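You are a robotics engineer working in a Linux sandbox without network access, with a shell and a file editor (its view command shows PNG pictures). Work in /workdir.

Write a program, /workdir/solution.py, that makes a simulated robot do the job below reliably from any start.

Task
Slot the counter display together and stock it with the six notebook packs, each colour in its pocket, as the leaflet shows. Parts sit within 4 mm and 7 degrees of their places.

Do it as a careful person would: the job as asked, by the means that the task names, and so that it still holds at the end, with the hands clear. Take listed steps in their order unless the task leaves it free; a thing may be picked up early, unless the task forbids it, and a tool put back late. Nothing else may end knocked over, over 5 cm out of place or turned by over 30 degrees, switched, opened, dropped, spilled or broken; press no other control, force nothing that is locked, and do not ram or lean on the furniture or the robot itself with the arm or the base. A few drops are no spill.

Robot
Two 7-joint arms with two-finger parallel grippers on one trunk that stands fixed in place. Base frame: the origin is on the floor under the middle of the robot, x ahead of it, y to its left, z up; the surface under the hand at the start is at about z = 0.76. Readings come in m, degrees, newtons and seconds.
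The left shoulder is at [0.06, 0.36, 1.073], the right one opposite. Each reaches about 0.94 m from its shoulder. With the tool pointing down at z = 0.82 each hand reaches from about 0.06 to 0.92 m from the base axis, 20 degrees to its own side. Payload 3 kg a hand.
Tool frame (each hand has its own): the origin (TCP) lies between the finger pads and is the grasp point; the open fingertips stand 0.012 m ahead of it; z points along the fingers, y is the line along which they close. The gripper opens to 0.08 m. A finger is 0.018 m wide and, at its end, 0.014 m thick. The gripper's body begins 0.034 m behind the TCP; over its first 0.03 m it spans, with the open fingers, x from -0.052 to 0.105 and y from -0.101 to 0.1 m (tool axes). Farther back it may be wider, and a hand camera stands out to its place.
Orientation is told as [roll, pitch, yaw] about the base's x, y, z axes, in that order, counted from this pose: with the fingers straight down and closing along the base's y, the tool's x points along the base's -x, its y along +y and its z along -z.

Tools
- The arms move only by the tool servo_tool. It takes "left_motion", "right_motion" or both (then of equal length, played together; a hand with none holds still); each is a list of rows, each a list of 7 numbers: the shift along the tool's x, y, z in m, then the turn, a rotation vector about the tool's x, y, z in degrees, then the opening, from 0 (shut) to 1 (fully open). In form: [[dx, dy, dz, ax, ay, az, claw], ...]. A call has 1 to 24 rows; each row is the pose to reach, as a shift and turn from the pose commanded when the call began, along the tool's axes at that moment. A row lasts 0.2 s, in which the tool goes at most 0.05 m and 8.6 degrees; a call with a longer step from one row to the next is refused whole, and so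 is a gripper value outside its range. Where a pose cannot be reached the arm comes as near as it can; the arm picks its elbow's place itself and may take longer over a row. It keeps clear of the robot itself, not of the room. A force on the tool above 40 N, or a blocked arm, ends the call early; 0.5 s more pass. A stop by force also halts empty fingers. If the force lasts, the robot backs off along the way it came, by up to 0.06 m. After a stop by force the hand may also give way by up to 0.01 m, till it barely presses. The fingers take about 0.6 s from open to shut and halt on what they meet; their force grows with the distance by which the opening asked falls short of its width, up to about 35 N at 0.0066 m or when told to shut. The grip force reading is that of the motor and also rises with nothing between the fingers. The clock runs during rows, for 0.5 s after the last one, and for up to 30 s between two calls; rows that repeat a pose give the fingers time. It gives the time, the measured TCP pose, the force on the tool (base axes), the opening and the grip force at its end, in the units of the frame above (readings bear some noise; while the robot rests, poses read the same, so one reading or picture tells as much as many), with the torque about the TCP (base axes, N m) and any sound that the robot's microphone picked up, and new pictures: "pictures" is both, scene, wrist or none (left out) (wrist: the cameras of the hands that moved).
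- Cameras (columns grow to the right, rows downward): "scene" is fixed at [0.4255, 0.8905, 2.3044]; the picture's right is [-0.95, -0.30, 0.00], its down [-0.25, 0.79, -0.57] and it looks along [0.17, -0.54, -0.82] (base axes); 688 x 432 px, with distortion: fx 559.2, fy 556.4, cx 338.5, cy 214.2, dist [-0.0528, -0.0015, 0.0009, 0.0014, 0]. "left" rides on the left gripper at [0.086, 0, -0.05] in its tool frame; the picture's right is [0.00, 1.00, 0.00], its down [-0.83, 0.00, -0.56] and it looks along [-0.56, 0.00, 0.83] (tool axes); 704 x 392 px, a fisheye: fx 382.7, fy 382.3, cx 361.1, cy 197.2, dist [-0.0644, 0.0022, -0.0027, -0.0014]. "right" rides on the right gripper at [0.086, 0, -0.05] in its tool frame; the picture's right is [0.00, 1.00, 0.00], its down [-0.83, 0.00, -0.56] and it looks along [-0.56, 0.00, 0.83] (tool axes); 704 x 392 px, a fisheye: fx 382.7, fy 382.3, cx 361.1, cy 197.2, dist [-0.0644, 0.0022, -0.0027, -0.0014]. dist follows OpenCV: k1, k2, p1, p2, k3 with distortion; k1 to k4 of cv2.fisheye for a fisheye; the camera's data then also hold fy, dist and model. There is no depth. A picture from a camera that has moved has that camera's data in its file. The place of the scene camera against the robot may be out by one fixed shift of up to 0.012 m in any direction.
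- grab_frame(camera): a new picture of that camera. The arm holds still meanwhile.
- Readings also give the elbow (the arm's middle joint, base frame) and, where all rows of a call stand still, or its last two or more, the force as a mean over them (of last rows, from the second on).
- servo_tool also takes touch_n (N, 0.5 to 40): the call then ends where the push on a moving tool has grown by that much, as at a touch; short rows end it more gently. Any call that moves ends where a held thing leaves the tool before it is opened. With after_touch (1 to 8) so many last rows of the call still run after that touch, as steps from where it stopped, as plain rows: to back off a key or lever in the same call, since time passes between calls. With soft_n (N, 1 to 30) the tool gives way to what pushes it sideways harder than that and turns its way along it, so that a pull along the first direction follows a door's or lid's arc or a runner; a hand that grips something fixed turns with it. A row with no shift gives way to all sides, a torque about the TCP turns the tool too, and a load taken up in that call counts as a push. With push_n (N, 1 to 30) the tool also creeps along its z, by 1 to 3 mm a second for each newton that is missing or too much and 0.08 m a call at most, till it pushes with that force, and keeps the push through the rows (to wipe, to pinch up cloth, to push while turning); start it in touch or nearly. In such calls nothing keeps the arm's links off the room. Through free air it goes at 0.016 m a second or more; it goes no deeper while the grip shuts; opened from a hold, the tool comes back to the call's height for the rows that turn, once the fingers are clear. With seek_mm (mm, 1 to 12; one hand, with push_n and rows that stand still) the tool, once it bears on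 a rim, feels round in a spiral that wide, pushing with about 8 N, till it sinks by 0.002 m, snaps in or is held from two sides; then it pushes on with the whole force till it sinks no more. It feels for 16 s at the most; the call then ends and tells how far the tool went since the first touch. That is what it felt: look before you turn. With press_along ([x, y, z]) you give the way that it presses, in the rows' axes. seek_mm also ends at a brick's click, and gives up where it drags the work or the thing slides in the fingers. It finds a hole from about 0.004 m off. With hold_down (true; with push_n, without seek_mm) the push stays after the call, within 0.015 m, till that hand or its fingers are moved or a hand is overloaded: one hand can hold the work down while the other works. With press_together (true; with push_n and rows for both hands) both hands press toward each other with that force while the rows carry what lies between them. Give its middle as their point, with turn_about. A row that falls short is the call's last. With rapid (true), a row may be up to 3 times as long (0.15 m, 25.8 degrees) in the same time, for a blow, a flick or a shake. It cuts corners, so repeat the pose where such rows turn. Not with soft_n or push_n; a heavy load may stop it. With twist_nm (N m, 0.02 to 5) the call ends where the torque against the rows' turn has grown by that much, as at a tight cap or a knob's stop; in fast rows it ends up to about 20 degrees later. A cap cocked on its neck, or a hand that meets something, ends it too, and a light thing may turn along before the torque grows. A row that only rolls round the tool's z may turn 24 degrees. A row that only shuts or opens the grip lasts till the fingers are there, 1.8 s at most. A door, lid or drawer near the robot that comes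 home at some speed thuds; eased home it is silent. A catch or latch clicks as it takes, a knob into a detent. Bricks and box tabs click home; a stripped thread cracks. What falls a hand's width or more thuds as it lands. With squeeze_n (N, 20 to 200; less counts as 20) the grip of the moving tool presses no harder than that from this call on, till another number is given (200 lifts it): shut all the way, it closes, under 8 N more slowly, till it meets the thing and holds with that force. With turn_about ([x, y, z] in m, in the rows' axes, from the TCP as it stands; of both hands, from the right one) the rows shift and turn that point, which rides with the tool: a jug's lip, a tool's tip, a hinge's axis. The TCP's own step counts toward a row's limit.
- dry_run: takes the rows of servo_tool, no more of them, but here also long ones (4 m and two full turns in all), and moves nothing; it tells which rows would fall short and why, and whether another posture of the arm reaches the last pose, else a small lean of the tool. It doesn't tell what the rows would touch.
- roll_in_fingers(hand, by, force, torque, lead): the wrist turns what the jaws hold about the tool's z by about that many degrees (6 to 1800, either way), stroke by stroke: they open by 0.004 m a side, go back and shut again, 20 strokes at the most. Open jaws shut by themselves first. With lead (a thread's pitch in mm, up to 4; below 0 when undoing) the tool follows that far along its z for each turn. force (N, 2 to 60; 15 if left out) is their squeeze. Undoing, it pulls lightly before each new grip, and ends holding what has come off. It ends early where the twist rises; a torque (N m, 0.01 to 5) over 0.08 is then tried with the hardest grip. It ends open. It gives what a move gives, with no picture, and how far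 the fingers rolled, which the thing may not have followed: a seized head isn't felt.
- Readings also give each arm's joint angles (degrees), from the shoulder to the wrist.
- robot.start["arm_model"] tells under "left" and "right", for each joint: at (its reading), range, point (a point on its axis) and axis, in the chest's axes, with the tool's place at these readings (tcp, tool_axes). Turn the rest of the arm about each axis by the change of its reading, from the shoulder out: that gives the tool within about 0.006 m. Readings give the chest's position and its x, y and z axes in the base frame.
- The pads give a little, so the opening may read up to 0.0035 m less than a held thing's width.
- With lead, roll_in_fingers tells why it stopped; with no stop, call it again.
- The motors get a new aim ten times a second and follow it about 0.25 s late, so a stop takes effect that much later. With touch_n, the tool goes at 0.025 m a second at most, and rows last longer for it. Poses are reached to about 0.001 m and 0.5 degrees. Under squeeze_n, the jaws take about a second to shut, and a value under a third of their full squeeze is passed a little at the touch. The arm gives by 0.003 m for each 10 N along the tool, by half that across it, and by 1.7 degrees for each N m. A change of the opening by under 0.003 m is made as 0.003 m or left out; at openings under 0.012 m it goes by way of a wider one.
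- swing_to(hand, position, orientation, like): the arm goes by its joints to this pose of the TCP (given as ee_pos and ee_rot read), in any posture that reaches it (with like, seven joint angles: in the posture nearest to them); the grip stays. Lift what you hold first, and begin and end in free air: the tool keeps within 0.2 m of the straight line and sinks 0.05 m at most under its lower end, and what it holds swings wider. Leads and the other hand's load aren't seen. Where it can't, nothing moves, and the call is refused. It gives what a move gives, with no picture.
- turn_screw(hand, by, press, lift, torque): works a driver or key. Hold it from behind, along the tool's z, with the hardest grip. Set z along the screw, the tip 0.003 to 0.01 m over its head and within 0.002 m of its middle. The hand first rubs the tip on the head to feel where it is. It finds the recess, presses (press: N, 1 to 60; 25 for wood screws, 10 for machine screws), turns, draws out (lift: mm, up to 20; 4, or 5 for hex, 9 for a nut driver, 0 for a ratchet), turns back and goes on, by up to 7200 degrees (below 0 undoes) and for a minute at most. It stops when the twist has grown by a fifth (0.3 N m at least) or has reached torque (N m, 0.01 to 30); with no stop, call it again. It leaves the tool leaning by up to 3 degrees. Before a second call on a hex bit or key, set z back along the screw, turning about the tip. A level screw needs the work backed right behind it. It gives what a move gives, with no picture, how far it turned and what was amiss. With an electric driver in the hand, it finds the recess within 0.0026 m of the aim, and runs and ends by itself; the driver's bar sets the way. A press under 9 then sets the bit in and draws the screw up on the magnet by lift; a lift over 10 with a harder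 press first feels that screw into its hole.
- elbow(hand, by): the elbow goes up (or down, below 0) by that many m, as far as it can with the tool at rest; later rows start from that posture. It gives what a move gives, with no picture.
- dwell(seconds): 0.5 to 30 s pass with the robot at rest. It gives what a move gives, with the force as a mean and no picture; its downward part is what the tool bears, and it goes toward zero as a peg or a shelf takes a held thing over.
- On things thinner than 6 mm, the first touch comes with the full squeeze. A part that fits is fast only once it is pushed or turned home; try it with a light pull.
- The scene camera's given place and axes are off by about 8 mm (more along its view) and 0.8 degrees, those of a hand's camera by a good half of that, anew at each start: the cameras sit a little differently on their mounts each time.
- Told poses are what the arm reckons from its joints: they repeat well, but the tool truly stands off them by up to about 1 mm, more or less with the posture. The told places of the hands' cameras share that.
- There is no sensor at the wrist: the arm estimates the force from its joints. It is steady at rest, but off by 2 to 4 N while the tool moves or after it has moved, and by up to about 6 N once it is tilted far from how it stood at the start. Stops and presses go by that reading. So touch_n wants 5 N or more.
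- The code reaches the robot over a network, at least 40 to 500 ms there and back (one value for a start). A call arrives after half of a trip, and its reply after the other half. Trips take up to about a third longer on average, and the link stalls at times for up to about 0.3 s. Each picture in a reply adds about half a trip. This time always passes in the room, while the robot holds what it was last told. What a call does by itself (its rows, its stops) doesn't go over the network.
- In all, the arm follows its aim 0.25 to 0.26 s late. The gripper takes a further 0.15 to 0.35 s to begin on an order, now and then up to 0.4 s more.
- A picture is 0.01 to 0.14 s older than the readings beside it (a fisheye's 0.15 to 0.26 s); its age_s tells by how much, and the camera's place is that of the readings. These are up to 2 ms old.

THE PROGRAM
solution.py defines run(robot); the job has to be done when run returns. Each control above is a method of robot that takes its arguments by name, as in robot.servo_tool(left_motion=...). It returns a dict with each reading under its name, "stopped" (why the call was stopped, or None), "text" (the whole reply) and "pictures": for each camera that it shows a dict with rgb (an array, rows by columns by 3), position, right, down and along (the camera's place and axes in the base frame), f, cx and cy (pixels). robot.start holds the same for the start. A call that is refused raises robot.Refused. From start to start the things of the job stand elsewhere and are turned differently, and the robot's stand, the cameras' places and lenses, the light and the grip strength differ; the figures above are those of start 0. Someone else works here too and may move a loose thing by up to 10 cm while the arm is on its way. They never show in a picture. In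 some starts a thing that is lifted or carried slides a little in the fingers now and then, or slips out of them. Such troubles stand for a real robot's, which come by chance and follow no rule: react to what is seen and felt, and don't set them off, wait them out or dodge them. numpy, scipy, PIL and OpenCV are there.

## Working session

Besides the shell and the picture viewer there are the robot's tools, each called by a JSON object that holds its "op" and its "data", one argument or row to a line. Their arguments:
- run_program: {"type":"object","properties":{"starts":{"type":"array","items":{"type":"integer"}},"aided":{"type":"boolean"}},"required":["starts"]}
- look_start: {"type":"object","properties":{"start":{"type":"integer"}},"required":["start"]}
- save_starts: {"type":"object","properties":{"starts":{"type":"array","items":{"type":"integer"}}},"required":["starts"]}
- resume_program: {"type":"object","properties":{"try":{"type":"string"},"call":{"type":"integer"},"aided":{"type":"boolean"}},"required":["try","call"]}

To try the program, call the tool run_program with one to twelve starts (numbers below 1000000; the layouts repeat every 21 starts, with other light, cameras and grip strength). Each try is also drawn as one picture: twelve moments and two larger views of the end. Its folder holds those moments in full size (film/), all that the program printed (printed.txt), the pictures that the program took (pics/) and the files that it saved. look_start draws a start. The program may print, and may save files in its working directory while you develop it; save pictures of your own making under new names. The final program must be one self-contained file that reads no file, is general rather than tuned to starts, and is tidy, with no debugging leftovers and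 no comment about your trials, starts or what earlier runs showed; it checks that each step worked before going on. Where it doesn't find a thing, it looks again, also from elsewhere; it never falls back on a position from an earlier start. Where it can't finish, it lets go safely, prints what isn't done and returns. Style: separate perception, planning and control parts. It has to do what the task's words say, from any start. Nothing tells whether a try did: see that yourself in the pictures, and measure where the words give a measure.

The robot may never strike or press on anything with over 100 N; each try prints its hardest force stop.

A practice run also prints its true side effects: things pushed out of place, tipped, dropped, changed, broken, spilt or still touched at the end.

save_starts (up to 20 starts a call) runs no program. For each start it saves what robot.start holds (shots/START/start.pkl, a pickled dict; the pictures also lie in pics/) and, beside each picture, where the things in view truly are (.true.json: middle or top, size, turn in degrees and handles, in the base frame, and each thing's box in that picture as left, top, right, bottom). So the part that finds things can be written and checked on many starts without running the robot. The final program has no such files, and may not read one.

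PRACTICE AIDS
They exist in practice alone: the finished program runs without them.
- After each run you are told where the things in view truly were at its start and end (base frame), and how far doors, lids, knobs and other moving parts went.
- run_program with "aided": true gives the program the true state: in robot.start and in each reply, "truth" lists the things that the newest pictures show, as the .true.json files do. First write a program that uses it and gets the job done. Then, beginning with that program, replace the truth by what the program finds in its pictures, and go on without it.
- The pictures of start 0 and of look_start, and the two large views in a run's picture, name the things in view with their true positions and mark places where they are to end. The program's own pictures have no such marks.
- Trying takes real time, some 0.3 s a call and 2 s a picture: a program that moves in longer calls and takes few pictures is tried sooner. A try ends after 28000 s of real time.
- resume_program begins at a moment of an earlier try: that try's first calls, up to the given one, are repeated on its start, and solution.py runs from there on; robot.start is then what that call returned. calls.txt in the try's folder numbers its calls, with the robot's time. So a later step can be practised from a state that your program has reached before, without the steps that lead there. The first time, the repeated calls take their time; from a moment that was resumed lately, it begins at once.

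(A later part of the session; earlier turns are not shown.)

{"op": "run_program", "data": {
  "starts": [0,1,3,4,8,9]
}}

```text
start 0: the program ran to its end; ended at 1041 s after 547 calls; force stops 0; side effects: none; picture: runs/025_start0/film.png
truly, at the start (base frame, m): display plinth middle [0.747, -0.062, 0.773], turned 136.0 degrees; stepped side panel middle [0.78, 0.274, 0.842], turned -90.0 degrees; stepped side panel middle [0.82, 0.274, 0.842], turned -90.0 degrees; stepped side panel middle [0.86, 0.274, 0.842], turned -90.0 degrees; price board middle [0.62, 0.265, 0.788], turned -90.0 degrees; low cross board middle [0.7, 0.265, 0.803], turned -90.0 degrees; high cross board middle [0.74, 0.265, 0.818], turned -90.0 degrees; tall cross board middle [0.9, 0.265, 0.833], turned -90.0 degrees; low riser middle [0.542, 0.264, 0.775], turned 112.0 degrees; low riser middle [0.481, 0.075, 0.775], turned 63.0 degrees; tall riser middle [0.506, -0.312, 0.79], turned -153.0 degrees; tall riser middle [0.435, -0.107, 0.79], turned -162.0 degrees; blue notebook pack middle [0.756, -0.438, 0.839], turned -85.0 degrees; orange notebook pack middle [0.804, -0.303, 0.839], turned -85.0 degrees; red notebook pack middle [0.684, -0.314, 0.839], turned -85.0 degrees; green notebook pack middle [0.816, -0.432, 0.839], turned -85.0 degrees
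truly, at the end (base frame, m): display plinth middle [0.532, -0.054, 0.773], turned -92.0 degrees; stepped side panel middle [0.524, 0.057, 0.845], turned -2.0 degrees; stepped side panel middle [0.521, -0.053, 0.845], turned -2.0 degrees; stepped side panel middle [0.519, -0.163, 0.845], turned -2.0 degrees; price board middle [0.465, -0.052, 0.809], turned -92.0 degrees; low cross board middle [0.503, -0.052, 0.824], turned -92.0 degrees; high cross board middle [0.54, -0.054, 0.839], turned -92.0 degrees; tall cross board middle [0.579, -0.055, 0.854], turned -91.0 degrees; low riser middle [0.521, -0.109, 0.801], turned -92.0 degrees; low riser middle [0.523, 0.004, 0.801], turned -93.0 degrees; tall riser middle [0.56, -0.111, 0.816], turned 89.0 degrees; tall riser middle [0.559, 0.003, 0.816], turned 89.0 degrees; blue notebook pack middle [0.756, -0.438, 0.839], turned -85.0 degrees; orange notebook pack middle [0.804, -0.303, 0.839], turned -85.0 degrees; red notebook pack middle [0.684, -0.314, 0.839], turned -85.0 degrees; green notebook pack middle [0.816, -0.432, 0.839], turned -85.0 degrees
Trying again: the tall riser does not sit in its place.
olution.py", line 1873, in fit
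  File "solution.py", line 1740, in fetch
  File "solution.py", line 1738, in choose
ValueError: min() iterable argument is empty

start 1: the program ran to its end; ended at 576 s after 258 calls; force stops 0; side effects: none; picture: runs/025_start1/film.png
truly, at the start (base frame, m): display plinth middle [0.77, -0.082, 0.773], turned -88.0 degrees; stepped side panel middle [0.786, 0.25, 0.842], turned -98.0 degrees; stepped side panel middle [0.826, 0.244, 0.842], turned -98.0 degrees; stepped side panel middle [0.865, 0.239, 0.842], turned -98.0 degrees; price board middle [0.626, 0.263, 0.788], turned -98.0 degrees; low cross board middle [0.706, 0.252, 0.803], turned -98.0 degrees; high cross board middle [0.745, 0.246, 0.818], turned -98.0 degrees; tall cross board middle [0.904, 0.225, 0.833], turned -98.0 degrees; low riser middle [0.594, -0.13, 0.775], turned -117.0 degrees; low riser middle [0.563, 0.074, 0.775], turned -83.0 degrees; tall riser middle [0.479, -0.336, 0.79], turned -79.0 degrees; tall riser middle [0.566, -0.509, 0.79], turned 5.0 degrees; blue notebook pack middle [0.745, -0.436, 0.839], turned -84.0 degrees; orange notebook pack middle [0.791, -0.3, 0.839], turned -84.0 degrees; red notebook pack middle [0.671, -0.313, 0.839], turned -84.0 degrees; green notebook pack middle [0.805, -0.429, 0.839], turned -84.0 degrees
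truly, at the end (base frame, m): display plinth middle [0.534, -0.075, 0.773], turned -90.0 degrees; stepped side panel middle [0.524, 0.035, 0.845], turned 0.0 degrees; stepped side panel middle [0.523, -0.075, 0.845], turned 0.0 degrees; stepped side panel middle [0.523, -0.185, 0.845], turned 0.0 degrees; price board middle [0.555, 0.274, 0.788], turned -98.0 degrees; low cross board middle [0.634, 0.261, 0.803], turned -98.0 degrees; high cross board middle [0.674, 0.256, 0.818], turned -98.0 degrees; tall cross board middle [0.832, 0.234, 0.833], turned -98.0 degrees; low riser middle [0.391, -0.387, 0.775], turned -90.0 degrees; low riser middle [0.465, 0.188, 0.775], turned -90.0 degrees; tall riser middle [0.479, -0.336, 0.79], turned -79.0 degrees; tall riser middle [0.566, -0.509, 0.79], turned 5.0 degrees; blue notebook pack middle [0.745, -0.436, 0.839], turned -84.0 degrees; orange notebook pack middle [0.791, -0.3, 0.839], turned -84.0 degrees; red notebook pack middle [0.671, -0.313, 0.839], turned -84.0 degrees; green notebook pack middle [0.805, -0.43, 0.839], turned -84.0 degrees
Trying again: the left hand was stopped in row 5 (left hand): the held thing left the tool; the commanded pose is now the measured one.
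[ 258  574.8] DEV STOP

start 3: the program ran to its end; ended at 758 s after 403 calls; force stops 0; side effects: none; picture: runs/025_start3/film.png
truly, at the start (base frame, m): display plinth middle [0.769, -0.138, 0.773], turned -85.0 degrees; stepped side panel middle [0.777, 0.26, 0.842], turned -92.0 degrees; stepped side panel middle [0.817, 0.258, 0.842], turned -92.0 degrees; stepped side panel middle [0.857, 0.257, 0.842], turned -92.0 degrees; price board middle [0.617, 0.257, 0.788], turned -92.0 degrees; low cross board middle [0.697, 0.254, 0.803], turned -92.0 degrees; high cross board middle [0.737, 0.253, 0.818], turned -92.0 degrees; tall cross board middle [0.896, 0.246, 0.833], turned -92.0 degrees; low riser middle [0.437, 0.201, 0.775], turned 9.0 degrees; low riser middle [0.55, -0.067, 0.775], turned -106.0 degrees; tall riser middle [0.515, -0.195, 0.79], turned 84.0 degrees; tall riser middle [0.562, -0.315, 0.79], turned -10.0 degrees; blue notebook pack middle [0.75, -0.519, 0.839], turned -85.0 degrees; orange notebook pack middle [0.799, -0.384, 0.839], turned -85.0 degrees; red notebook pack middle [0.679, -0.394, 0.839], turned -85.0 degrees; green notebook pack middle [0.809, -0.514, 0.839], turned -85.0 degrees
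truly, at the end (base frame, m): display plinth middle [0.539, -0.07, 0.773], turned -86.0 degrees; stepped side panel middle [0.52, 0.039, 0.845], turned 4.0 degrees; stepped side panel middle [0.528, -0.071, 0.845], turned 4.0 degrees; stepped side panel middle [0.536, -0.18, 0.845], turned 4.0 degrees; price board middle [0.472, -0.075, 0.809], turned -86.0 degrees; low cross board middle [0.509, -0.072, 0.824], turned -86.0 degrees; high cross board middle [0.548, -0.069, 0.839], turned -86.0 degrees; tall cross board middle [0.585, -0.066, 0.854], turned -86.0 degrees; low riser middle [0.524, -0.014, 0.831], turned 96.0 degrees; tall riser middle [0.44, -0.32, 0.79], turned 90.0 degrees; tall riser middle [0.562, -0.315, 0.79], turned -10.0 degrees; blue notebook pack middle [0.75, -0.519, 0.839], turned -85.0 degrees; orange notebook pack middle [0.799, -0.384, 0.839], turned -85.0 degrees; red notebook pack middle [0.679, -0.394, 0.839], turned -85.0 degrees; green notebook pack middle [0.809, -0.514, 0.839], turned -85.0 degrees; pink notebook pack middle [0.739, -0.389, 0.839], turned -85.0 degrees
Trying again: the low riser does not sit in its place.
olution.py", line 1873, in fit
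  File "solution.py", line 1740, in fetch
  File "solution.py", line 1738, in choose
ValueError: min() iterable argument is empty

start 4: the program ran to its end; ended at 748 s after 405 calls; force stops 1, the hardest at 40 N; side effects: none; picture: runs/025_start4/film.png
truly, at the start (base frame, m): display plinth middle [0.751, 0.049, 0.773], turned -89.0 degrees; stepped side panel middle [0.783, 0.341, 0.842], turned -88.0 degrees; stepped side panel middle [0.823, 0.342, 0.842], turned -88.0 degrees; stepped side panel middle [0.862, 0.343, 0.842], turned -88.0 degrees; price board middle [0.623, 0.327, 0.788], turned -88.0 degrees; low cross board middle [0.703, 0.33, 0.803], turned -88.0 degrees; high cross board middle [0.743, 0.331, 0.818], turned -88.0 degrees; tall cross board middle [0.903, 0.335, 0.833], turned -88.0 degrees; low riser middle [0.431, 0.226, 0.775], turned -31.0 degrees; low riser middle [0.549, 0.045, 0.775], turned 81.0 degrees; tall riser middle [0.393, -0.148, 0.79], turned -66.0 degrees; tall riser middle [0.559, -0.139, 0.79], turned -29.0 degrees; blue notebook pack middle [0.727, -0.33, 0.839], turned -95.0 degrees; orange notebook pack middle [0.797, -0.205, 0.839], turned -95.0 degrees; red notebook pack middle [0.677, -0.195, 0.839], turned -95.0 degrees; green notebook pack middle [0.786, -0.335, 0.839], turned -95.0 degrees
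truly, at the end (base frame, m): display plinth middle [0.538, 0.041, 0.773], turned -86.0 degrees; stepped side panel middle [0.52, 0.15, 0.845], turned 4.0 degrees; stepped side panel middle [0.528, 0.04, 0.845], turned 4.0 degrees; stepped side panel middle [0.537, -0.069, 0.845], turned 4.0 degrees; price board middle [0.472, 0.036, 0.809], turned -85.0 degrees; low cross board middle [0.51, 0.038, 0.824], turned -86.0 degrees; high cross board middle [0.547, 0.041, 0.839], turned -86.0 degrees; tall cross board middle [0.585, 0.044, 0.854], turned -86.0 degrees; low riser middle [0.418, 0.269, 0.775], turned 180.0 degrees; low riser middle [0.49, 0.394, 0.775], turned 90.0 degrees; tall riser middle [0.39, -0.257, 0.79], turned -90.0 degrees; tall riser middle [0.541, -0.307, 0.79], turned 180.0 degrees; blue notebook pack middle [0.727, -0.33, 0.839], turned -95.0 degrees; orange notebook pack middle [0.797, -0.205, 0.839], turned -95.0 degrees; red notebook pack middle [0.677, -0.195, 0.839], turned -95.0 degrees; green notebook pack middle [0.786, -0.335, 0.839], turned -95.0 degrees
Trying again: the tall board does not sit in its place.
olution.py", line 1873, in fit
  File "solution.py", line 1740, in fetch
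  File "solution.py", line 1738, in choose
ValueError: min() iterable argument is empty

start 8: the program ran to its end; ended at 873 s after 454 calls; force stops 0; side effects: none; picture: runs/025_start8/film.png
truly, at the start (base frame, m): display plinth middle [0.764, -0.004, 0.773], turned -87.0 degrees; stepped side panel middle [0.788, 0.323, 0.842], turned -85.0 degrees; stepped side panel middle [0.828, 0.327, 0.842], turned -85.0 degrees; stepped side panel middle [0.868, 0.33, 0.842], turned -85.0 degrees; price board middle [0.629, 0.301, 0.788], turned -85.0 degrees; low cross board middle [0.709, 0.308, 0.803], turned -85.0 degrees; high cross board middle [0.749, 0.311, 0.818], turned -85.0 degrees; tall cross board middle [0.908, 0.325, 0.833], turned -85.0 degrees; low riser middle [0.577, 0.017, 0.775], turned -71.0 degrees; low riser middle [0.521, -0.191, 0.775], turned -147.0 degrees; tall riser middle [0.56, -0.37, 0.79], turned 176.0 degrees; tall riser middle [0.57, -0.474, 0.79], turned -92.0 degrees; blue notebook pack middle [0.757, -0.418, 0.839], turned -88.0 degrees; orange notebook pack middle [0.812, -0.286, 0.839], turned -88.0 degrees; red notebook pack middle [0.692, -0.291, 0.839], turned -88.0 degrees; green notebook pack middle [0.817, -0.416, 0.839], turned -88.0 degrees
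truly, at the end (base frame, m): display plinth middle [0.536, -0.006, 0.773], turned -88.0 degrees; stepped side panel middle [0.522, 0.103, 0.845], turned 2.0 degrees; stepped side panel middle [0.526, -0.007, 0.845], turned 2.0 degrees; stepped side panel middle [0.53, -0.117, 0.845], turned 2.0 degrees; price board middle [0.469, -0.009, 0.809], turned -88.0 degrees; low cross board middle [0.507, -0.008, 0.824], turned -88.0 degrees; high cross board middle [0.75, 0.305, 0.784], turned -83.0 degrees; tall cross board middle [0.856, 0.313, 0.833], turned -85.0 degrees; low riser middle [0.49, 0.227, 0.775], turned -90.0 degrees; low riser middle [0.515, -0.256, 0.775], turned -173.0 degrees; tall riser middle [0.56, -0.37, 0.79], turned 176.0 degrees; tall riser middle [0.57, -0.474, 0.79], turned -92.0 degrees; blue notebook pack middle [0.757, -0.418, 0.839], turned -88.0 degrees; orange notebook pack middle [0.812, -0.286, 0.839], turned -88.0 degrees; red notebook pack middle [0.692, -0.291, 0.839], turned -88.0 degrees; green notebook pack middle [0.817, -0.416, 0.839], turned -88.0 degrees
Trying again: the right hand was stopped in row 6 (right hand): the held thing left the tool; the commanded pose is now the measured one.
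Trying again: the price board is not to be seen in the fingers.
Trying again: the price board is not to be seen in the fingers.
Trying again: the left hand was stopped in row 7 (left hand): the held thing left the tool; the commanded pose is now the measured one.
[ 454  872.2] DEV STOP

start 9: the program ran to its end; ended at 638 s after 342 calls; force stops 0; side effects: none; picture: runs/025_start9/film.png
truly, at the start (base frame, m): display plinth middle [0.766, -0.052, 0.773], turned -78.0 degrees; stepped side panel middle [0.785, 0.266, 0.842], turned -91.0 degrees; stepped side panel middle [0.825, 0.266, 0.842], turned -91.0 degrees; stepped side panel middle [0.865, 0.265, 0.842], turned -91.0 degrees; price board middle [0.624, 0.259, 0.788], turned -91.0 degrees; low cross board middle [0.704, 0.258, 0.803], turned -91.0 degrees; high cross board middle [0.744, 0.257, 0.818], turned -91.0 degrees; tall cross board middle [0.904, 0.256, 0.833], turned -91.0 degrees; low riser middle [0.478, 0.258, 0.775], turned 167.0 degrees; low riser middle [0.423, -0.15, 0.775], turned -146.0 degrees; tall riser middle [0.533, -0.113, 0.79], turned -104.0 degrees; tall riser middle [0.489, -0.392, 0.79], turned -120.0 degrees; blue notebook pack middle [0.709, -0.465, 0.839], turned -109.0 degrees; orange notebook pack middle [0.808, -0.362, 0.839], turned -109.0 degrees; red notebook pack middle [0.694, -0.323, 0.839], turned -109.0 degrees; green notebook pack middle [0.766, -0.485, 0.839], turned -109.0 degrees
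truly, at the end (base frame, m): display plinth middle [0.531, -0.071, 0.773], turned -92.0 degrees; stepped side panel middle [0.524, 0.04, 0.845], turned -2.0 degrees; stepped side panel middle [0.521, -0.07, 0.845], turned -2.0 degrees; stepped side panel middle [0.518, -0.18, 0.845], turned -2.0 degrees; price board middle [0.465, -0.069, 0.809], turned -92.0 degrees; low cross board middle [0.503, -0.07, 0.824], turned -92.0 degrees; high cross board middle [0.541, -0.07, 0.839], turned -92.0 degrees; tall cross board middle [0.579, -0.071, 0.854], turned -92.0 degrees; low riser middle [0.478, 0.258, 0.775], turned 167.0 degrees; low riser middle [0.415, -0.521, 0.775], turned -180.0 degrees; tall riser middle [0.39, -0.346, 0.79], turned -90.0 degrees; tall riser middle [0.489, -0.392, 0.79], turned -120.0 degrees; blue notebook pack middle [0.709, -0.465, 0.839], turned -109.0 degrees; orange notebook pack middle [0.808, -0.362, 0.839], turned -109.0 degrees; red notebook pack middle [0.694, -0.323, 0.839], turned -109.0 degrees; green notebook pack middle [0.766, -0.485, 0.839], turned -109.0 degrees
Trying again: the low riser cannot be gripped where it is.
Trying again: the low riser cannot be gripped where it is.
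Trying again: the low riser cannot be gripped where it is.
ide_rack
  File "solution.py", line 1589, in clear_away
  File "solution.py", line 1498, in take
<run_path>.Trouble: the low riser cannot be gripped where it is
```

```bash
cd /workdir; cat > dev/ev.sh <<'EOF'
# usage: ev.sh RUNPREFIX [width]  -> notable events of each start
for d in /workdir/runs/$1_*; do echo "## $(basename $d)"; grep -E "RECOVER|SLIP|FAIL|EXC|Error|Trouble:|limit|again|False|nudge|end;|DEV|GAVE|LOST|FOUND" $d/log.txt | sed 's/  */ /g; s/servo_tool //; s/the commanded pose is now the measured one//' | cut -c1-${2:-170}; done
EOF
bash dev/ev.sh 025
```

```text
## 025_start0
[ 312 647.2] close_on low board left (-68.0 0.0 75.0 | 0.00 0.00 0.00) False w 0.0151
[ 348 704.3] close_on high board left (-68.0 0.0 93.0 | 0.00 0.00 0.00) False w 0.0151
[ 547 1040.1] RECOVER Trouble('the tall riser does not sit in its place')
[ 547 1040.1] EXC Traceback (most recent call last):
ValueError: min() iterable argument is empty
[ 547 1040.1] end; cpu 85
## 025_start1
[ 257 574.8] TRAVEL FAIL left (564.6 340.3 810.5 | -0.15 0.06 -98.07) -> (564.7 340.2 845.5 | -0.15 0.06 -98.07) at (564.5 339.8 841.8 | -0.20 0.20 -98.00) q [37.7, 25.5,
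[ 257 574.8] RECOVER Trouble('the left hand was stopped in row 5 (left hand): the held thing left the tool; ')
[ 257 574.8] SLIP price board (554.9 272.6 796.6 | -0.20 0.20 -98.00) room below 0.014
[ 258 574.8] DEV STOP
[ 258 574.8] end; cpu 52
## 025_start3
[ 336 644.5] confirm low riser False (-0.00 0.00 0.00 | -0.00 -0.00 0.00) sup 0.06
[ 338 647.7] find_again low riser True (-18.19 -94.99 -0.00 | -0.00 -0.00 3.03)
[ 367 693.3] RECOVER Trouble('the low riser does not sit in its place')
[ 403 756.7] EXC Traceback (most recent call last):
ValueError: min() iterable argument is empty
[ 403 756.7] end; cpu 69
## 025_start4
[ 107 237.6] . {'push_n': 12, 'press_together': True} STOP row 5 (left hand): the force on the tool passed its limit at l [0.5327 0.1852 0.7852] F[1.0, 3.3, 2.7] w0.0 r [
[ 403 741.8] RECOVER Trouble('the tall board does not sit in its place')
[ 405 747.5] EXC Traceback (most recent call last):
ValueError: min() iterable argument is empty
[ 405 747.5] end; cpu 67
## 025_start8
[ 44 109.1] TRAVEL FAIL right (522.9 -192.4 823.8 | -0.07 0.10 33.56) -> (515.0 -271.0 804.0 | 0.00 0.00 0.00) at (514.7 -270.6 805.5 | 0.10 0.10 0.20) q [-27.6, 25.5, 43
[ 44 109.1] RECOVER Trouble('the right hand was stopped in row 6 (right hand): the held thing left the tool; ')
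[ 44 109.1] SLIP low riser (514.6 -270.5 776.5 | 0.10 0.10 0.20) room below 0.070
[ 56 136.2] confirm plinth False (-0.00 0.00 -0.00 | -0.00 0.00 -0.00) sup 0.06
[ 59 143.4] find_again plinth True (5.55 144.85 -0.00 | 0.00 -0.00 -6.73)
[ 370 738.8] held False moved (-1.94 -0.07 0.45 | 0.14 1.12 -0.18) disp (-0.00 0.12 -0.16 | 0.14 -0.07 0.12) rel (0.9 -66.3 77.0 | 0.11 1.13 0.19) sup 0.06 0.25
[ 370 738.8] RECOVER Trouble('the price board is not to be seen in the fingers')
[ 392 773.5] held False moved (1.53 -0.17 6.91 | 0.09 -4.12 -0.14) disp (0.02 0.05 0.17 | 0.05 -0.06 0.03) rel (4.5 -67.3 84.3 | 0.31 -4.13 0.10) sup 0.05 0.56
[ 392 773.5] RECOVER Trouble('the price board is not to be seen in the fingers')
[ 453 872.2] TRAVEL FAIL left (691.9 371.7 893.8 | 0.28 -0.07 -85.35) -> (543.9 61.3 1025.0 | -0.00 -0.00 -88.04) at (656.5 298.2 1049.5 | 0.40 0.00 -85.80) q [0.8, 26.7,
[ 453 872.2] RECOVER Trouble('the left hand was stopped in row 7 (left hand): the held thing left the tool; ')
[ 453 872.2] SLIP high board (662.1 230.4 956.5 | 0.40 0.00 -85.80) room below 0.077
[ 454 872.2] DEV STOP
[ 454 872.2] end; cpu 77
## 025_start9
[ 342 637.1] RECOVER Trouble('the low riser cannot be gripped where it is')
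[ 342 637.1] RECOVER Trouble('the low riser cannot be gripped where it is')
[ 342 637.1] RECOVER Trouble('the low riser cannot be gripped where it is')
[ 342 637.1] EXC Traceback (most recent call last):
<run_path>.Trouble: the low riser cannot be gripped where it is
[ 342 637.1] end; cpu 291
```

```bash
cd /workdir; ls; ls src dev runs; wc -l src/*.py; cat build.py
```

```text
build.py
dev
pics
runs
shots
solution.py
src
start0
v
dev:
base.py
ev.sh
he0_left.npy
he0_right.npy
hooks.py
last.sh
lay.py
layouts.pkl
lib.py
m1.py
m2.py
m3.py
m4.py
m5.py
m6.py
m7.py
meas.py
mini.py
paper.py
pfit.py
pp.sh
show.py
survey_old.py
t1.py
t2.py
t3.py
t4.py
t5.py
t6.py
t7.py
t8.py
t9.py
tail.py
x_board.py
x_grip.py
x_press.py

runs:
002_start0
003_start0
004_start0
005_start0
005_start1
005_start12
005_start17
005_start4
005_start9
006_start0
007_start0
008_start0
009_start0
010_start0
011_start0
012_start0
013_start0
014_start0
015_start0
016_start0
017_start0
018_start0
019_start0
020_start0
021_start0
022_start0
023_start0
024_start0
025_start0
025_start1
025_start3
025_start4
025_start8
025_start9

src:
a_model.py
b_perception.py
c_planning.py
d_control.py
e_job.py
  350 src/a_model.py
  434 src/b_perception.py
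  365 src/c_planning.py
  121 src/d_control.py
  649 src/e_job.py
 1919 total
#!/usr/bin/env python3
"""build.py final | build.py [key=value ...] [state=runs/.../state_xxx.pkl]"""
import sys, glob, base64, zlib, re
src = ''.join(open(f).read() for f in sorted(glob.glob('/workdir/src/[a-e]_*.py')))
if sys.argv[1:] != ['final']:
    cfg = {}; exp = ''
    for a in sys.argv[1:]:
        k, v = a.split('=')
        if k == 'state':
            cfg['state'] = base64.b64encode(zlib.compress(open(v, 'rb').read())).decode()
            cfg['call'] = int(re.search(r'state_(\d+)', v).group(1)); cfg['skip'] = re.search(r'state_\d+_(survey|bring_plinth|calibrate|fit)', v).group(1); print('resume at call', cfg['call'])
        elif k == 'exp': exp = open(v).read()
        else: cfg[k] = eval(v)
    src += open('/workdir/dev/tail.py').read().replace('__HOOKS__', open('/workdir/dev/hooks.py').read()).replace('__CFG__', repr(cfg)) + exp
compile(src, 'solution.py', 'exec')
open('/workdir/solution.py', 'w').write(src)
print(len(src.splitlines()), 'lines')
```

```bash
cd /workdir; cat src/a_model.py
```

```text
"""Builds the counter display and stocks it, step by step as its leaflet shows.

Parts of this file:
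  MODEL       shapes of the kit, of its racks and of the hands; the leaflet's places
  PERCEPTION  finds those shapes in the hand cameras' pictures
  PLANNING    reach, clearance, routes, grasps and the building site
  CONTROL     moves the arms and the fingers
  JOB         the leaflet's steps, each one checked before the next
"""
import itertools
from contextlib import suppress

import cv2
import numpy as np
from scipy.optimize import linear_sum_assignment
from scipy.spatial.transform import Rotation

# ======================================================================================
# MODEL
# A thing's frame: origin in the middle of its foot, x to the right, y to the back, z up.
# Lengths are in m and angles in degrees.
# ======================================================================================

TABLE_Z = 0.76
HANDS = ("left", "right")
EX, EY, EZ = np.eye(3)


def pose(position=(0, 0, 0), yaw=0.0, pitch=0.0, roll=0.0):
    matrix = np.eye(4)
    matrix[:3, :3] = Rotation.from_euler("xyz", [roll, pitch, yaw], degrees=True).as_matrix()
    matrix[:3, 3] = position
    return matrix


def step_pose(step):
    """The pose(s) of a shift and a rotation vector, given as six numbers."""
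    step = np.asarray(step, float)
    matrix = np.zeros(step.shape[:-1] + (4, 4))
    matrix[..., :3, :3] = Rotation.from_rotvec(step[..., 3:], degrees=True).as_matrix()
    matrix[..., :3, 3] = step[..., :3]
    matrix[..., 3, 3] = 1
    return matrix


def pose_step(matrix):
    return np.r_[matrix[:3, 3], Rotation.from_matrix(matrix[:3, :3]).as_rotvec(degrees=True)]


def inverse(matrix):
    result = np.eye(4)
    result[:3, :3] = matrix[:3, :3].T
    result[:3, 3] = -matrix[:3, :3].T @ matrix[:3, 3]
    return result


def rigid(matrix):
    """The pose, rid of the rounding errors that products of poses gather."""
    result, turn = matrix.copy(), matrix[:3, :3]
    result[:3, :3] = 1.5 * turn - 0.5 * turn @ turn.T @ turn
    return result


def apply(matrix, points):
    return np.asarray(points) @ matrix[:3, :3].T + matrix[:3, 3]


def raised(matrix, height):
    return pose((0, 0, height)) @ matrix


def blend(start, end, share):
    return start @ step_pose(pose_step(inverse(start) @ end) * share)


def gap_between(first, second):
    """Distance and angle between two poses."""
    step = pose_step(inverse(first) @ second)
    return np.linalg.norm(step[:3]), np.linalg.norm(step[3:])


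def yaw_of(matrix):
    return np.degrees(np.arctan2(matrix[1, 0], matrix[0, 0]))


def wrap(angle, period=360.0):
    return (angle + period / 2) % period - period / 2


def unit(vector):
    vector = np.asarray(vector, float)
    return vector / np.maximum(np.linalg.norm(vector, axis=-1, keepdims=True), 1e-12)


class Shape:
    """Boxes that fill a thing, and points along its edges with the two faces that meet there."""

    SPACING = 0.004

    def __init__(self):
        self.lows, self.highs = np.zeros((0, 3)), np.zeros((0, 3))
        self.edges = np.zeros((0, 6, 3))  # point, direction, then normal and breadth of each face

    @property
    def size(self):
        return self.highs.max(0) - self.lows.min(0)

    @property
    def middle(self):
        return (self.highs.max(0) + self.lows.min(0)) / 2

    def fill(self, low, high):
        self.lows, self.highs = np.vstack([self.lows, low]), np.vstack([self.highs, high])
        return self

    def edge(self, start, end, *faces):
        start, end = np.asarray(start, float), np.asarray(end, float)
        count = max(1, round(np.linalg.norm(end - start) / self.SPACING))
        rows = np.tile([start, unit(end - start), *faces], (count, 1, 1))
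        rows[:, 0] += np.outer((np.arange(count) + 0.5) / count, end - start)
        self.edges = np.concatenate([self.edges, rows])

    def box(self, low, high, along=(0, 1, 2), foot=True):
        """A box with its edges along the given axes."""
        ends, size, axes = np.array([low, high], float), np.subtract(high, low), np.eye(3)
        for axis in along:
            a, b = [i for i in range(3) if i != axis]
            for i, j in itertools.product((0, 1), repeat=2):
                if b == 2 and j == 0 and not foot:
                    continue
                start = ends[0].copy()
                start[a], start[b] = ends[i, a], ends[j, b]
                out_a, out_b = axes[a] * (2 * i - 1), axes[b] * (2 * j - 1)
                self.edge(start, start + axes[axis] * size[axis],
                          out_a, -out_b * size[b], out_b, -out_a * size[a])
        return self.fill(low, high)

    def block(self, x, y, top, bottom=0.0, at=(0, 0), **options):
        return self.box([at[0] - x / 2, at[1] - y / 2, bottom],
                        [at[0] + x / 2, at[1] + y / 2, top], **options)

    def recess(self, at, x, y, top, depth):
        """The rim of a slot or hole in a top face."""
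        for out, half, run in ((EX, x / 2, EY * y / 2), (EY, y / 2, EX * x / 2)):
            for side in (-1, 1):
                middle = np.array([*at, top]) + side * half * out
                self.edge(middle - run, middle + run, EZ, side * out * 0.015, -side * out, -EZ * depth)

    def plate(self, outline, thickness):
        """A flat part in the x-z plane; the outline runs anticlockwise."""
        corners = np.array([[x, 0, z] for x, z in outline])
        sides = np.roll(corners, -1, 0) - corners
        outs, half = unit(np.cross(EY, sides)), EY * thickness / 2
        for i, (corner, side, out) in enumerate(zip(corners, sides, outs)):
            if np.linalg.norm(side) > 0.003:
                for face in (-1, 1):
                    self.edge(corner + face * half, corner + side + face * half,
                              face * EY, -out * 0.02, out, -face * 2 * half)
            if unit(sides[i - 1]) @ out > 0.3:
                self.edge(corner - half, corner + half, out, side, outs[i - 1], -sides[i - 1])
        return self


PLATE = 0.004                                   # thickness of panels and boards
PLINTH_TOP, SLOT_DEPTH = 0.026, 0.018
SLOT_X, SLOT_Y = (-0.11, 0.0, 0.11), -0.0105
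HOLE_X, HOLE_Y = (-0.055, 0.055), 0.0745
NOTCH_AT = (-0.0567, -0.0189, 0.0189, 0.0567)   # along a panel, from its low end
NOTCH_ENTRY = 0.0265                            # how high a board is when it enters the notches
BOARD_HEIGHT = {"price board": 0.045, "low board": 0.075, "high board": 0.105, "tall board": 0.135}
POST_SIDE, POST_LENGTH, POST_SLOT = 0.014, 0.2535, 0.025
RACK_FLOOR = 0.006


def plinth_shape():
    shape = Shape().block(0.27, 0.193, PLINTH_TOP)
    for x in SLOT_X:
        shape.recess((x, SLOT_Y), 0.0046, 0.1412, PLINTH_TOP, SLOT_DEPTH)
    for x in HOLE_X:
        shape.recess((x, HOLE_Y), 0.0148, 0.0148, PLINTH_TOP, SLOT_DEPTH)
    return shape


def panel_shape():
    shape, flat, notch, bevel, t = Shape(), 0.0133, 0.0024, 0.0018, PLATE / 2
    outline = [(-0.07, bevel), (-0.07 + bevel, 0), (0.07 - bevel, 0), (0.07, bevel)]
    for at, height in reversed(list(zip(NOTCH_AT, BOARD_HEIGHT.values()))):
        top = height + SLOT_DEPTH
        outline += [(at + flat, top), (at + notch + bevel, top), (at + notch, top - bevel),
                    (at + notch, top - 0.028), (at - notch, top - 0.028), (at - notch, top - bevel),
                    (at - notch - bevel, top), (at - flat, top)]
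        shape.fill([at - flat, -t, 0], [at - notch, t, top])
        shape.fill([at - notch, -t, 0], [at + notch, t, top - 0.028])
        shape.fill([at + notch, -t, 0], [at + flat, t, top])
        if at < NOTCH_AT[-1]:
            shape.fill([at + flat, -t, 0], [at + flat + 0.0056, t, top + 0.007])
            shape.fill([at + flat + 0.0056, -t, 0], [at + flat + 0.0112, t, top + 0.022])
    return shape.plate(outline, PLATE)


def board_shape(height, slots=SLOT_X):
    shape, slot, bevel, t, deep = Shape(), 0.0024, 0.0018, PLATE / 2, height - 0.0275
    outline, left = [(-0.125, height), (-0.125, 0)], -0.125
    for x in slots:
        outline += [(x - slot - bevel, 0), (x - slot, bevel), (x - slot, deep),
                    (x + slot, deep), (x + slot, bevel), (x + slot + bevel, 0)]
        shape.fill([left, -t, 0], [x - slot, t, height])
        shape.fill([x - slot, -t, deep], [x + slot, t, height])
        left = x + slot
    shape.fill([left, -t, 0], [0.125, t, height])
    return shape.plate(outline + [(0.125, 0), (0.125, height)], PLATE)


def post_shape():
    """Its slot runs along its y."""
    half, slot, bevel, top, floor = POST_SIDE / 2, 0.0024, 0.0012, POST_LENGTH, POST_LENGTH - POST_SLOT
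    side = [(half, 0), (half, top), (slot + bevel, top), (slot, top - bevel), (slot, floor)]
    shape = Shape().plate(side + [(-x, z) for x, z in reversed(side)], POST_SIDE)
    shape.fill([-half, -half, 0], [half, half, floor])
    return shape.fill([-half, -half, floor], [-slot, half, top]).fill([slot, -half, floor], [half, half, top])


def pack_shape():
    tray = Shape().block(0.1, 0.03, 0.034)
    return tray.block(0.09, 0.029, 0.147, 0.034, foot=False)


def board_rack_shape():
    shape = Shape().block(0.2, 0.297, RACK_FLOOR, along=(1,))
    for row, side in itertools.product(range(8), (-1, 1)):
        shape.block(0.2, 0.006, 0.022, RACK_FLOOR, (0, -0.14 + 0.04 * row + side * 0.0055), foot=False)
    return shape


def pack_rack_shape():
    shape = Shape().block(0.252, 0.166, RACK_FLOOR, along=(1,))
    for y, side in itertools.product((-0.06, 0, 0.06), (-1, 1)):
        shape.block(0.252, 0.006, 0.026, RACK_FLOOR, (0, y + side * 0.02), foot=False)
    return shape


SHAPES = {
    "plinth": plinth_shape(),
    "panel": panel_shape(),
    **{name: board_shape(height) for name, height in BOARD_HEIGHT.items()},
    "header": board_shape(0.075, ()),
    "low riser": Shape().block(0.101, 0.03, 0.03),
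    "tall riser": Shape().block(0.101, 0.03, 0.06),
    "pack": pack_shape(),
    "post": post_shape(),
    "board rack": board_rack_shape(),
    "pack rack": pack_rack_shape(),
    "post stand": Shape().block(0.15, 0.06, 0.005, foot=False).block(0.15, 0.04, 0.0335, 0.005, foot=False),
}

# Colours as (red - green, blue - green) over the sum, after balancing on the table.
COLOURS = {
    "white": (0.0, -0.01), "wood": (0.11, -0.11), "yellow": (0.12, -0.38), "navy": (-0.10, 0.30),
    "red": (0.52, 0.0), "pink": (0.28, 0.12), "purple": (0.32, 0.23), "blue": (-0.28, 0.29),
    "green": (-0.42, -0.33), "orange": (0.30, -0.29),
}
KIND_COLOUR = {"panel": "navy", "header": "yellow", "pack": "white", **dict.fromkeys(BOARD_HEIGHT, "white")}

# The leaflet's pockets, by rows from the front, each as (left, right).
POCKETS = (("blue", "orange"), ("red", "green"), ("pink", "purple"))
POCKET_FLOOR = (0.0, 0.03, 0.06)
POCKETED = ("low riser", "tall riser", "pack")

# What the racks hold, and where.
BOARD_RACK = [(kind, pose((-0.009 * (kind == "panel"), -0.14 + 0.04 * row, RACK_FLOOR)))
              for row, kind in enumerate(("price board", "header", "low board", "high board",
                                          "panel", "panel", "panel", "tall board"))]
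PACK_RACK = [("pack", pose((x, y, RACK_FLOOR))) for y in (-0.06, 0, 0.06) for x in (-0.065, 0.065)]
POST_STAND = [("post", pose((x, 0, RACK_FLOOR), yaw=90)) for x in (-0.04, 0.04)]


def panel_place(x):
    return pose((x, SLOT_Y, PLINTH_TOP - SLOT_DEPTH), yaw=90)


def board_place(kind):
    return pose((0, SLOT_Y + NOTCH_AT[list(BOARD_HEIGHT).index(kind)], PLINTH_TOP))


def pocket_place(row, side, height=0.0):
    y = SLOT_Y + (NOTCH_AT[row] + NOTCH_AT[row + 1]) / 2
    return pose(((-0.055, 0.055)[side], y, PLINTH_TOP + height))


def post_place(x):
    return pose((x, HOLE_Y, PLINTH_TOP - SLOT_DEPTH), yaw=90)


HEADER_PLACE = pose((0, HOLE_Y, PLINTH_TOP - SLOT_DEPTH + POST_LENGTH - POST_SLOT))


class Body:
    """A thing in the room, where it is believed to be."""

    def __init__(self, kind, place, shape=None):
        self.kind, self.pose = kind, place
        self.shape = shape or SHAPES[kind]
        self.colour = KIND_COLOUR.get(kind, "wood")
        self.name = kind

    @property
    def middle(self):
        return apply(self.pose, self.shape.middle)


def loaded(kind, contents=()):
    """A thing that stands on the table, followed by the things that it holds."""
    return [Body(kind, np.eye(4)), *(Body(part, place) for part, place in contents)]


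def move_bodies(bodies, motion):
    for body in bodies:
        body.pose = rigid(motion @ body.pose)


def place_bodies(bodies, place):
    """Puts the first body at the place, and takes the others along."""
    move_bodies(bodies, place @ inverse(bodies[0].pose))


FULL_OPENING, FINGER_TIP = 0.08, 0.012


def finger_shape(opening):
    shape = Shape()
    for side in (-1, 1):
        for x, inner, outer, z0, z1 in ((0.009, 0, 0.017, 0.003, FINGER_TIP),
                                        (0.0095, 0, 0.021, -0.009, 0.003),
                                        (0.0105, 0.002, 0.0265, -0.034, -0.009)):
            y0, y1 = sorted((side * (opening / 2 + inner), side * (opening / 2 + outer)))
            shape.fill([-x, y0, z0], [x, y1, z1])
    return shape


PALM = (Shape()
        .fill([-0.021, -0.102, -0.05], [0.021, 0.102, -0.034])
        .fill([-0.032, -0.104, -0.105], [0.032, 0.104, -0.05])
        .fill([-0.053, -0.04, -0.075], [-0.028, 0.04, -0.034])
        .fill([0.03, -0.015, -0.1], [0.07, 0.015, -0.055])
        .fill([0.065, -0.025, -0.075], [0.106, 0.025, -0.034])
        .fill([-0.05, -0.05, -0.28], [0.05, 0.05, -0.105]))


def hand_bodies(tool, opening):
    return [Body("fingers", tool, finger_shape(opening)), Body("palm", tool, PALM)]
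```

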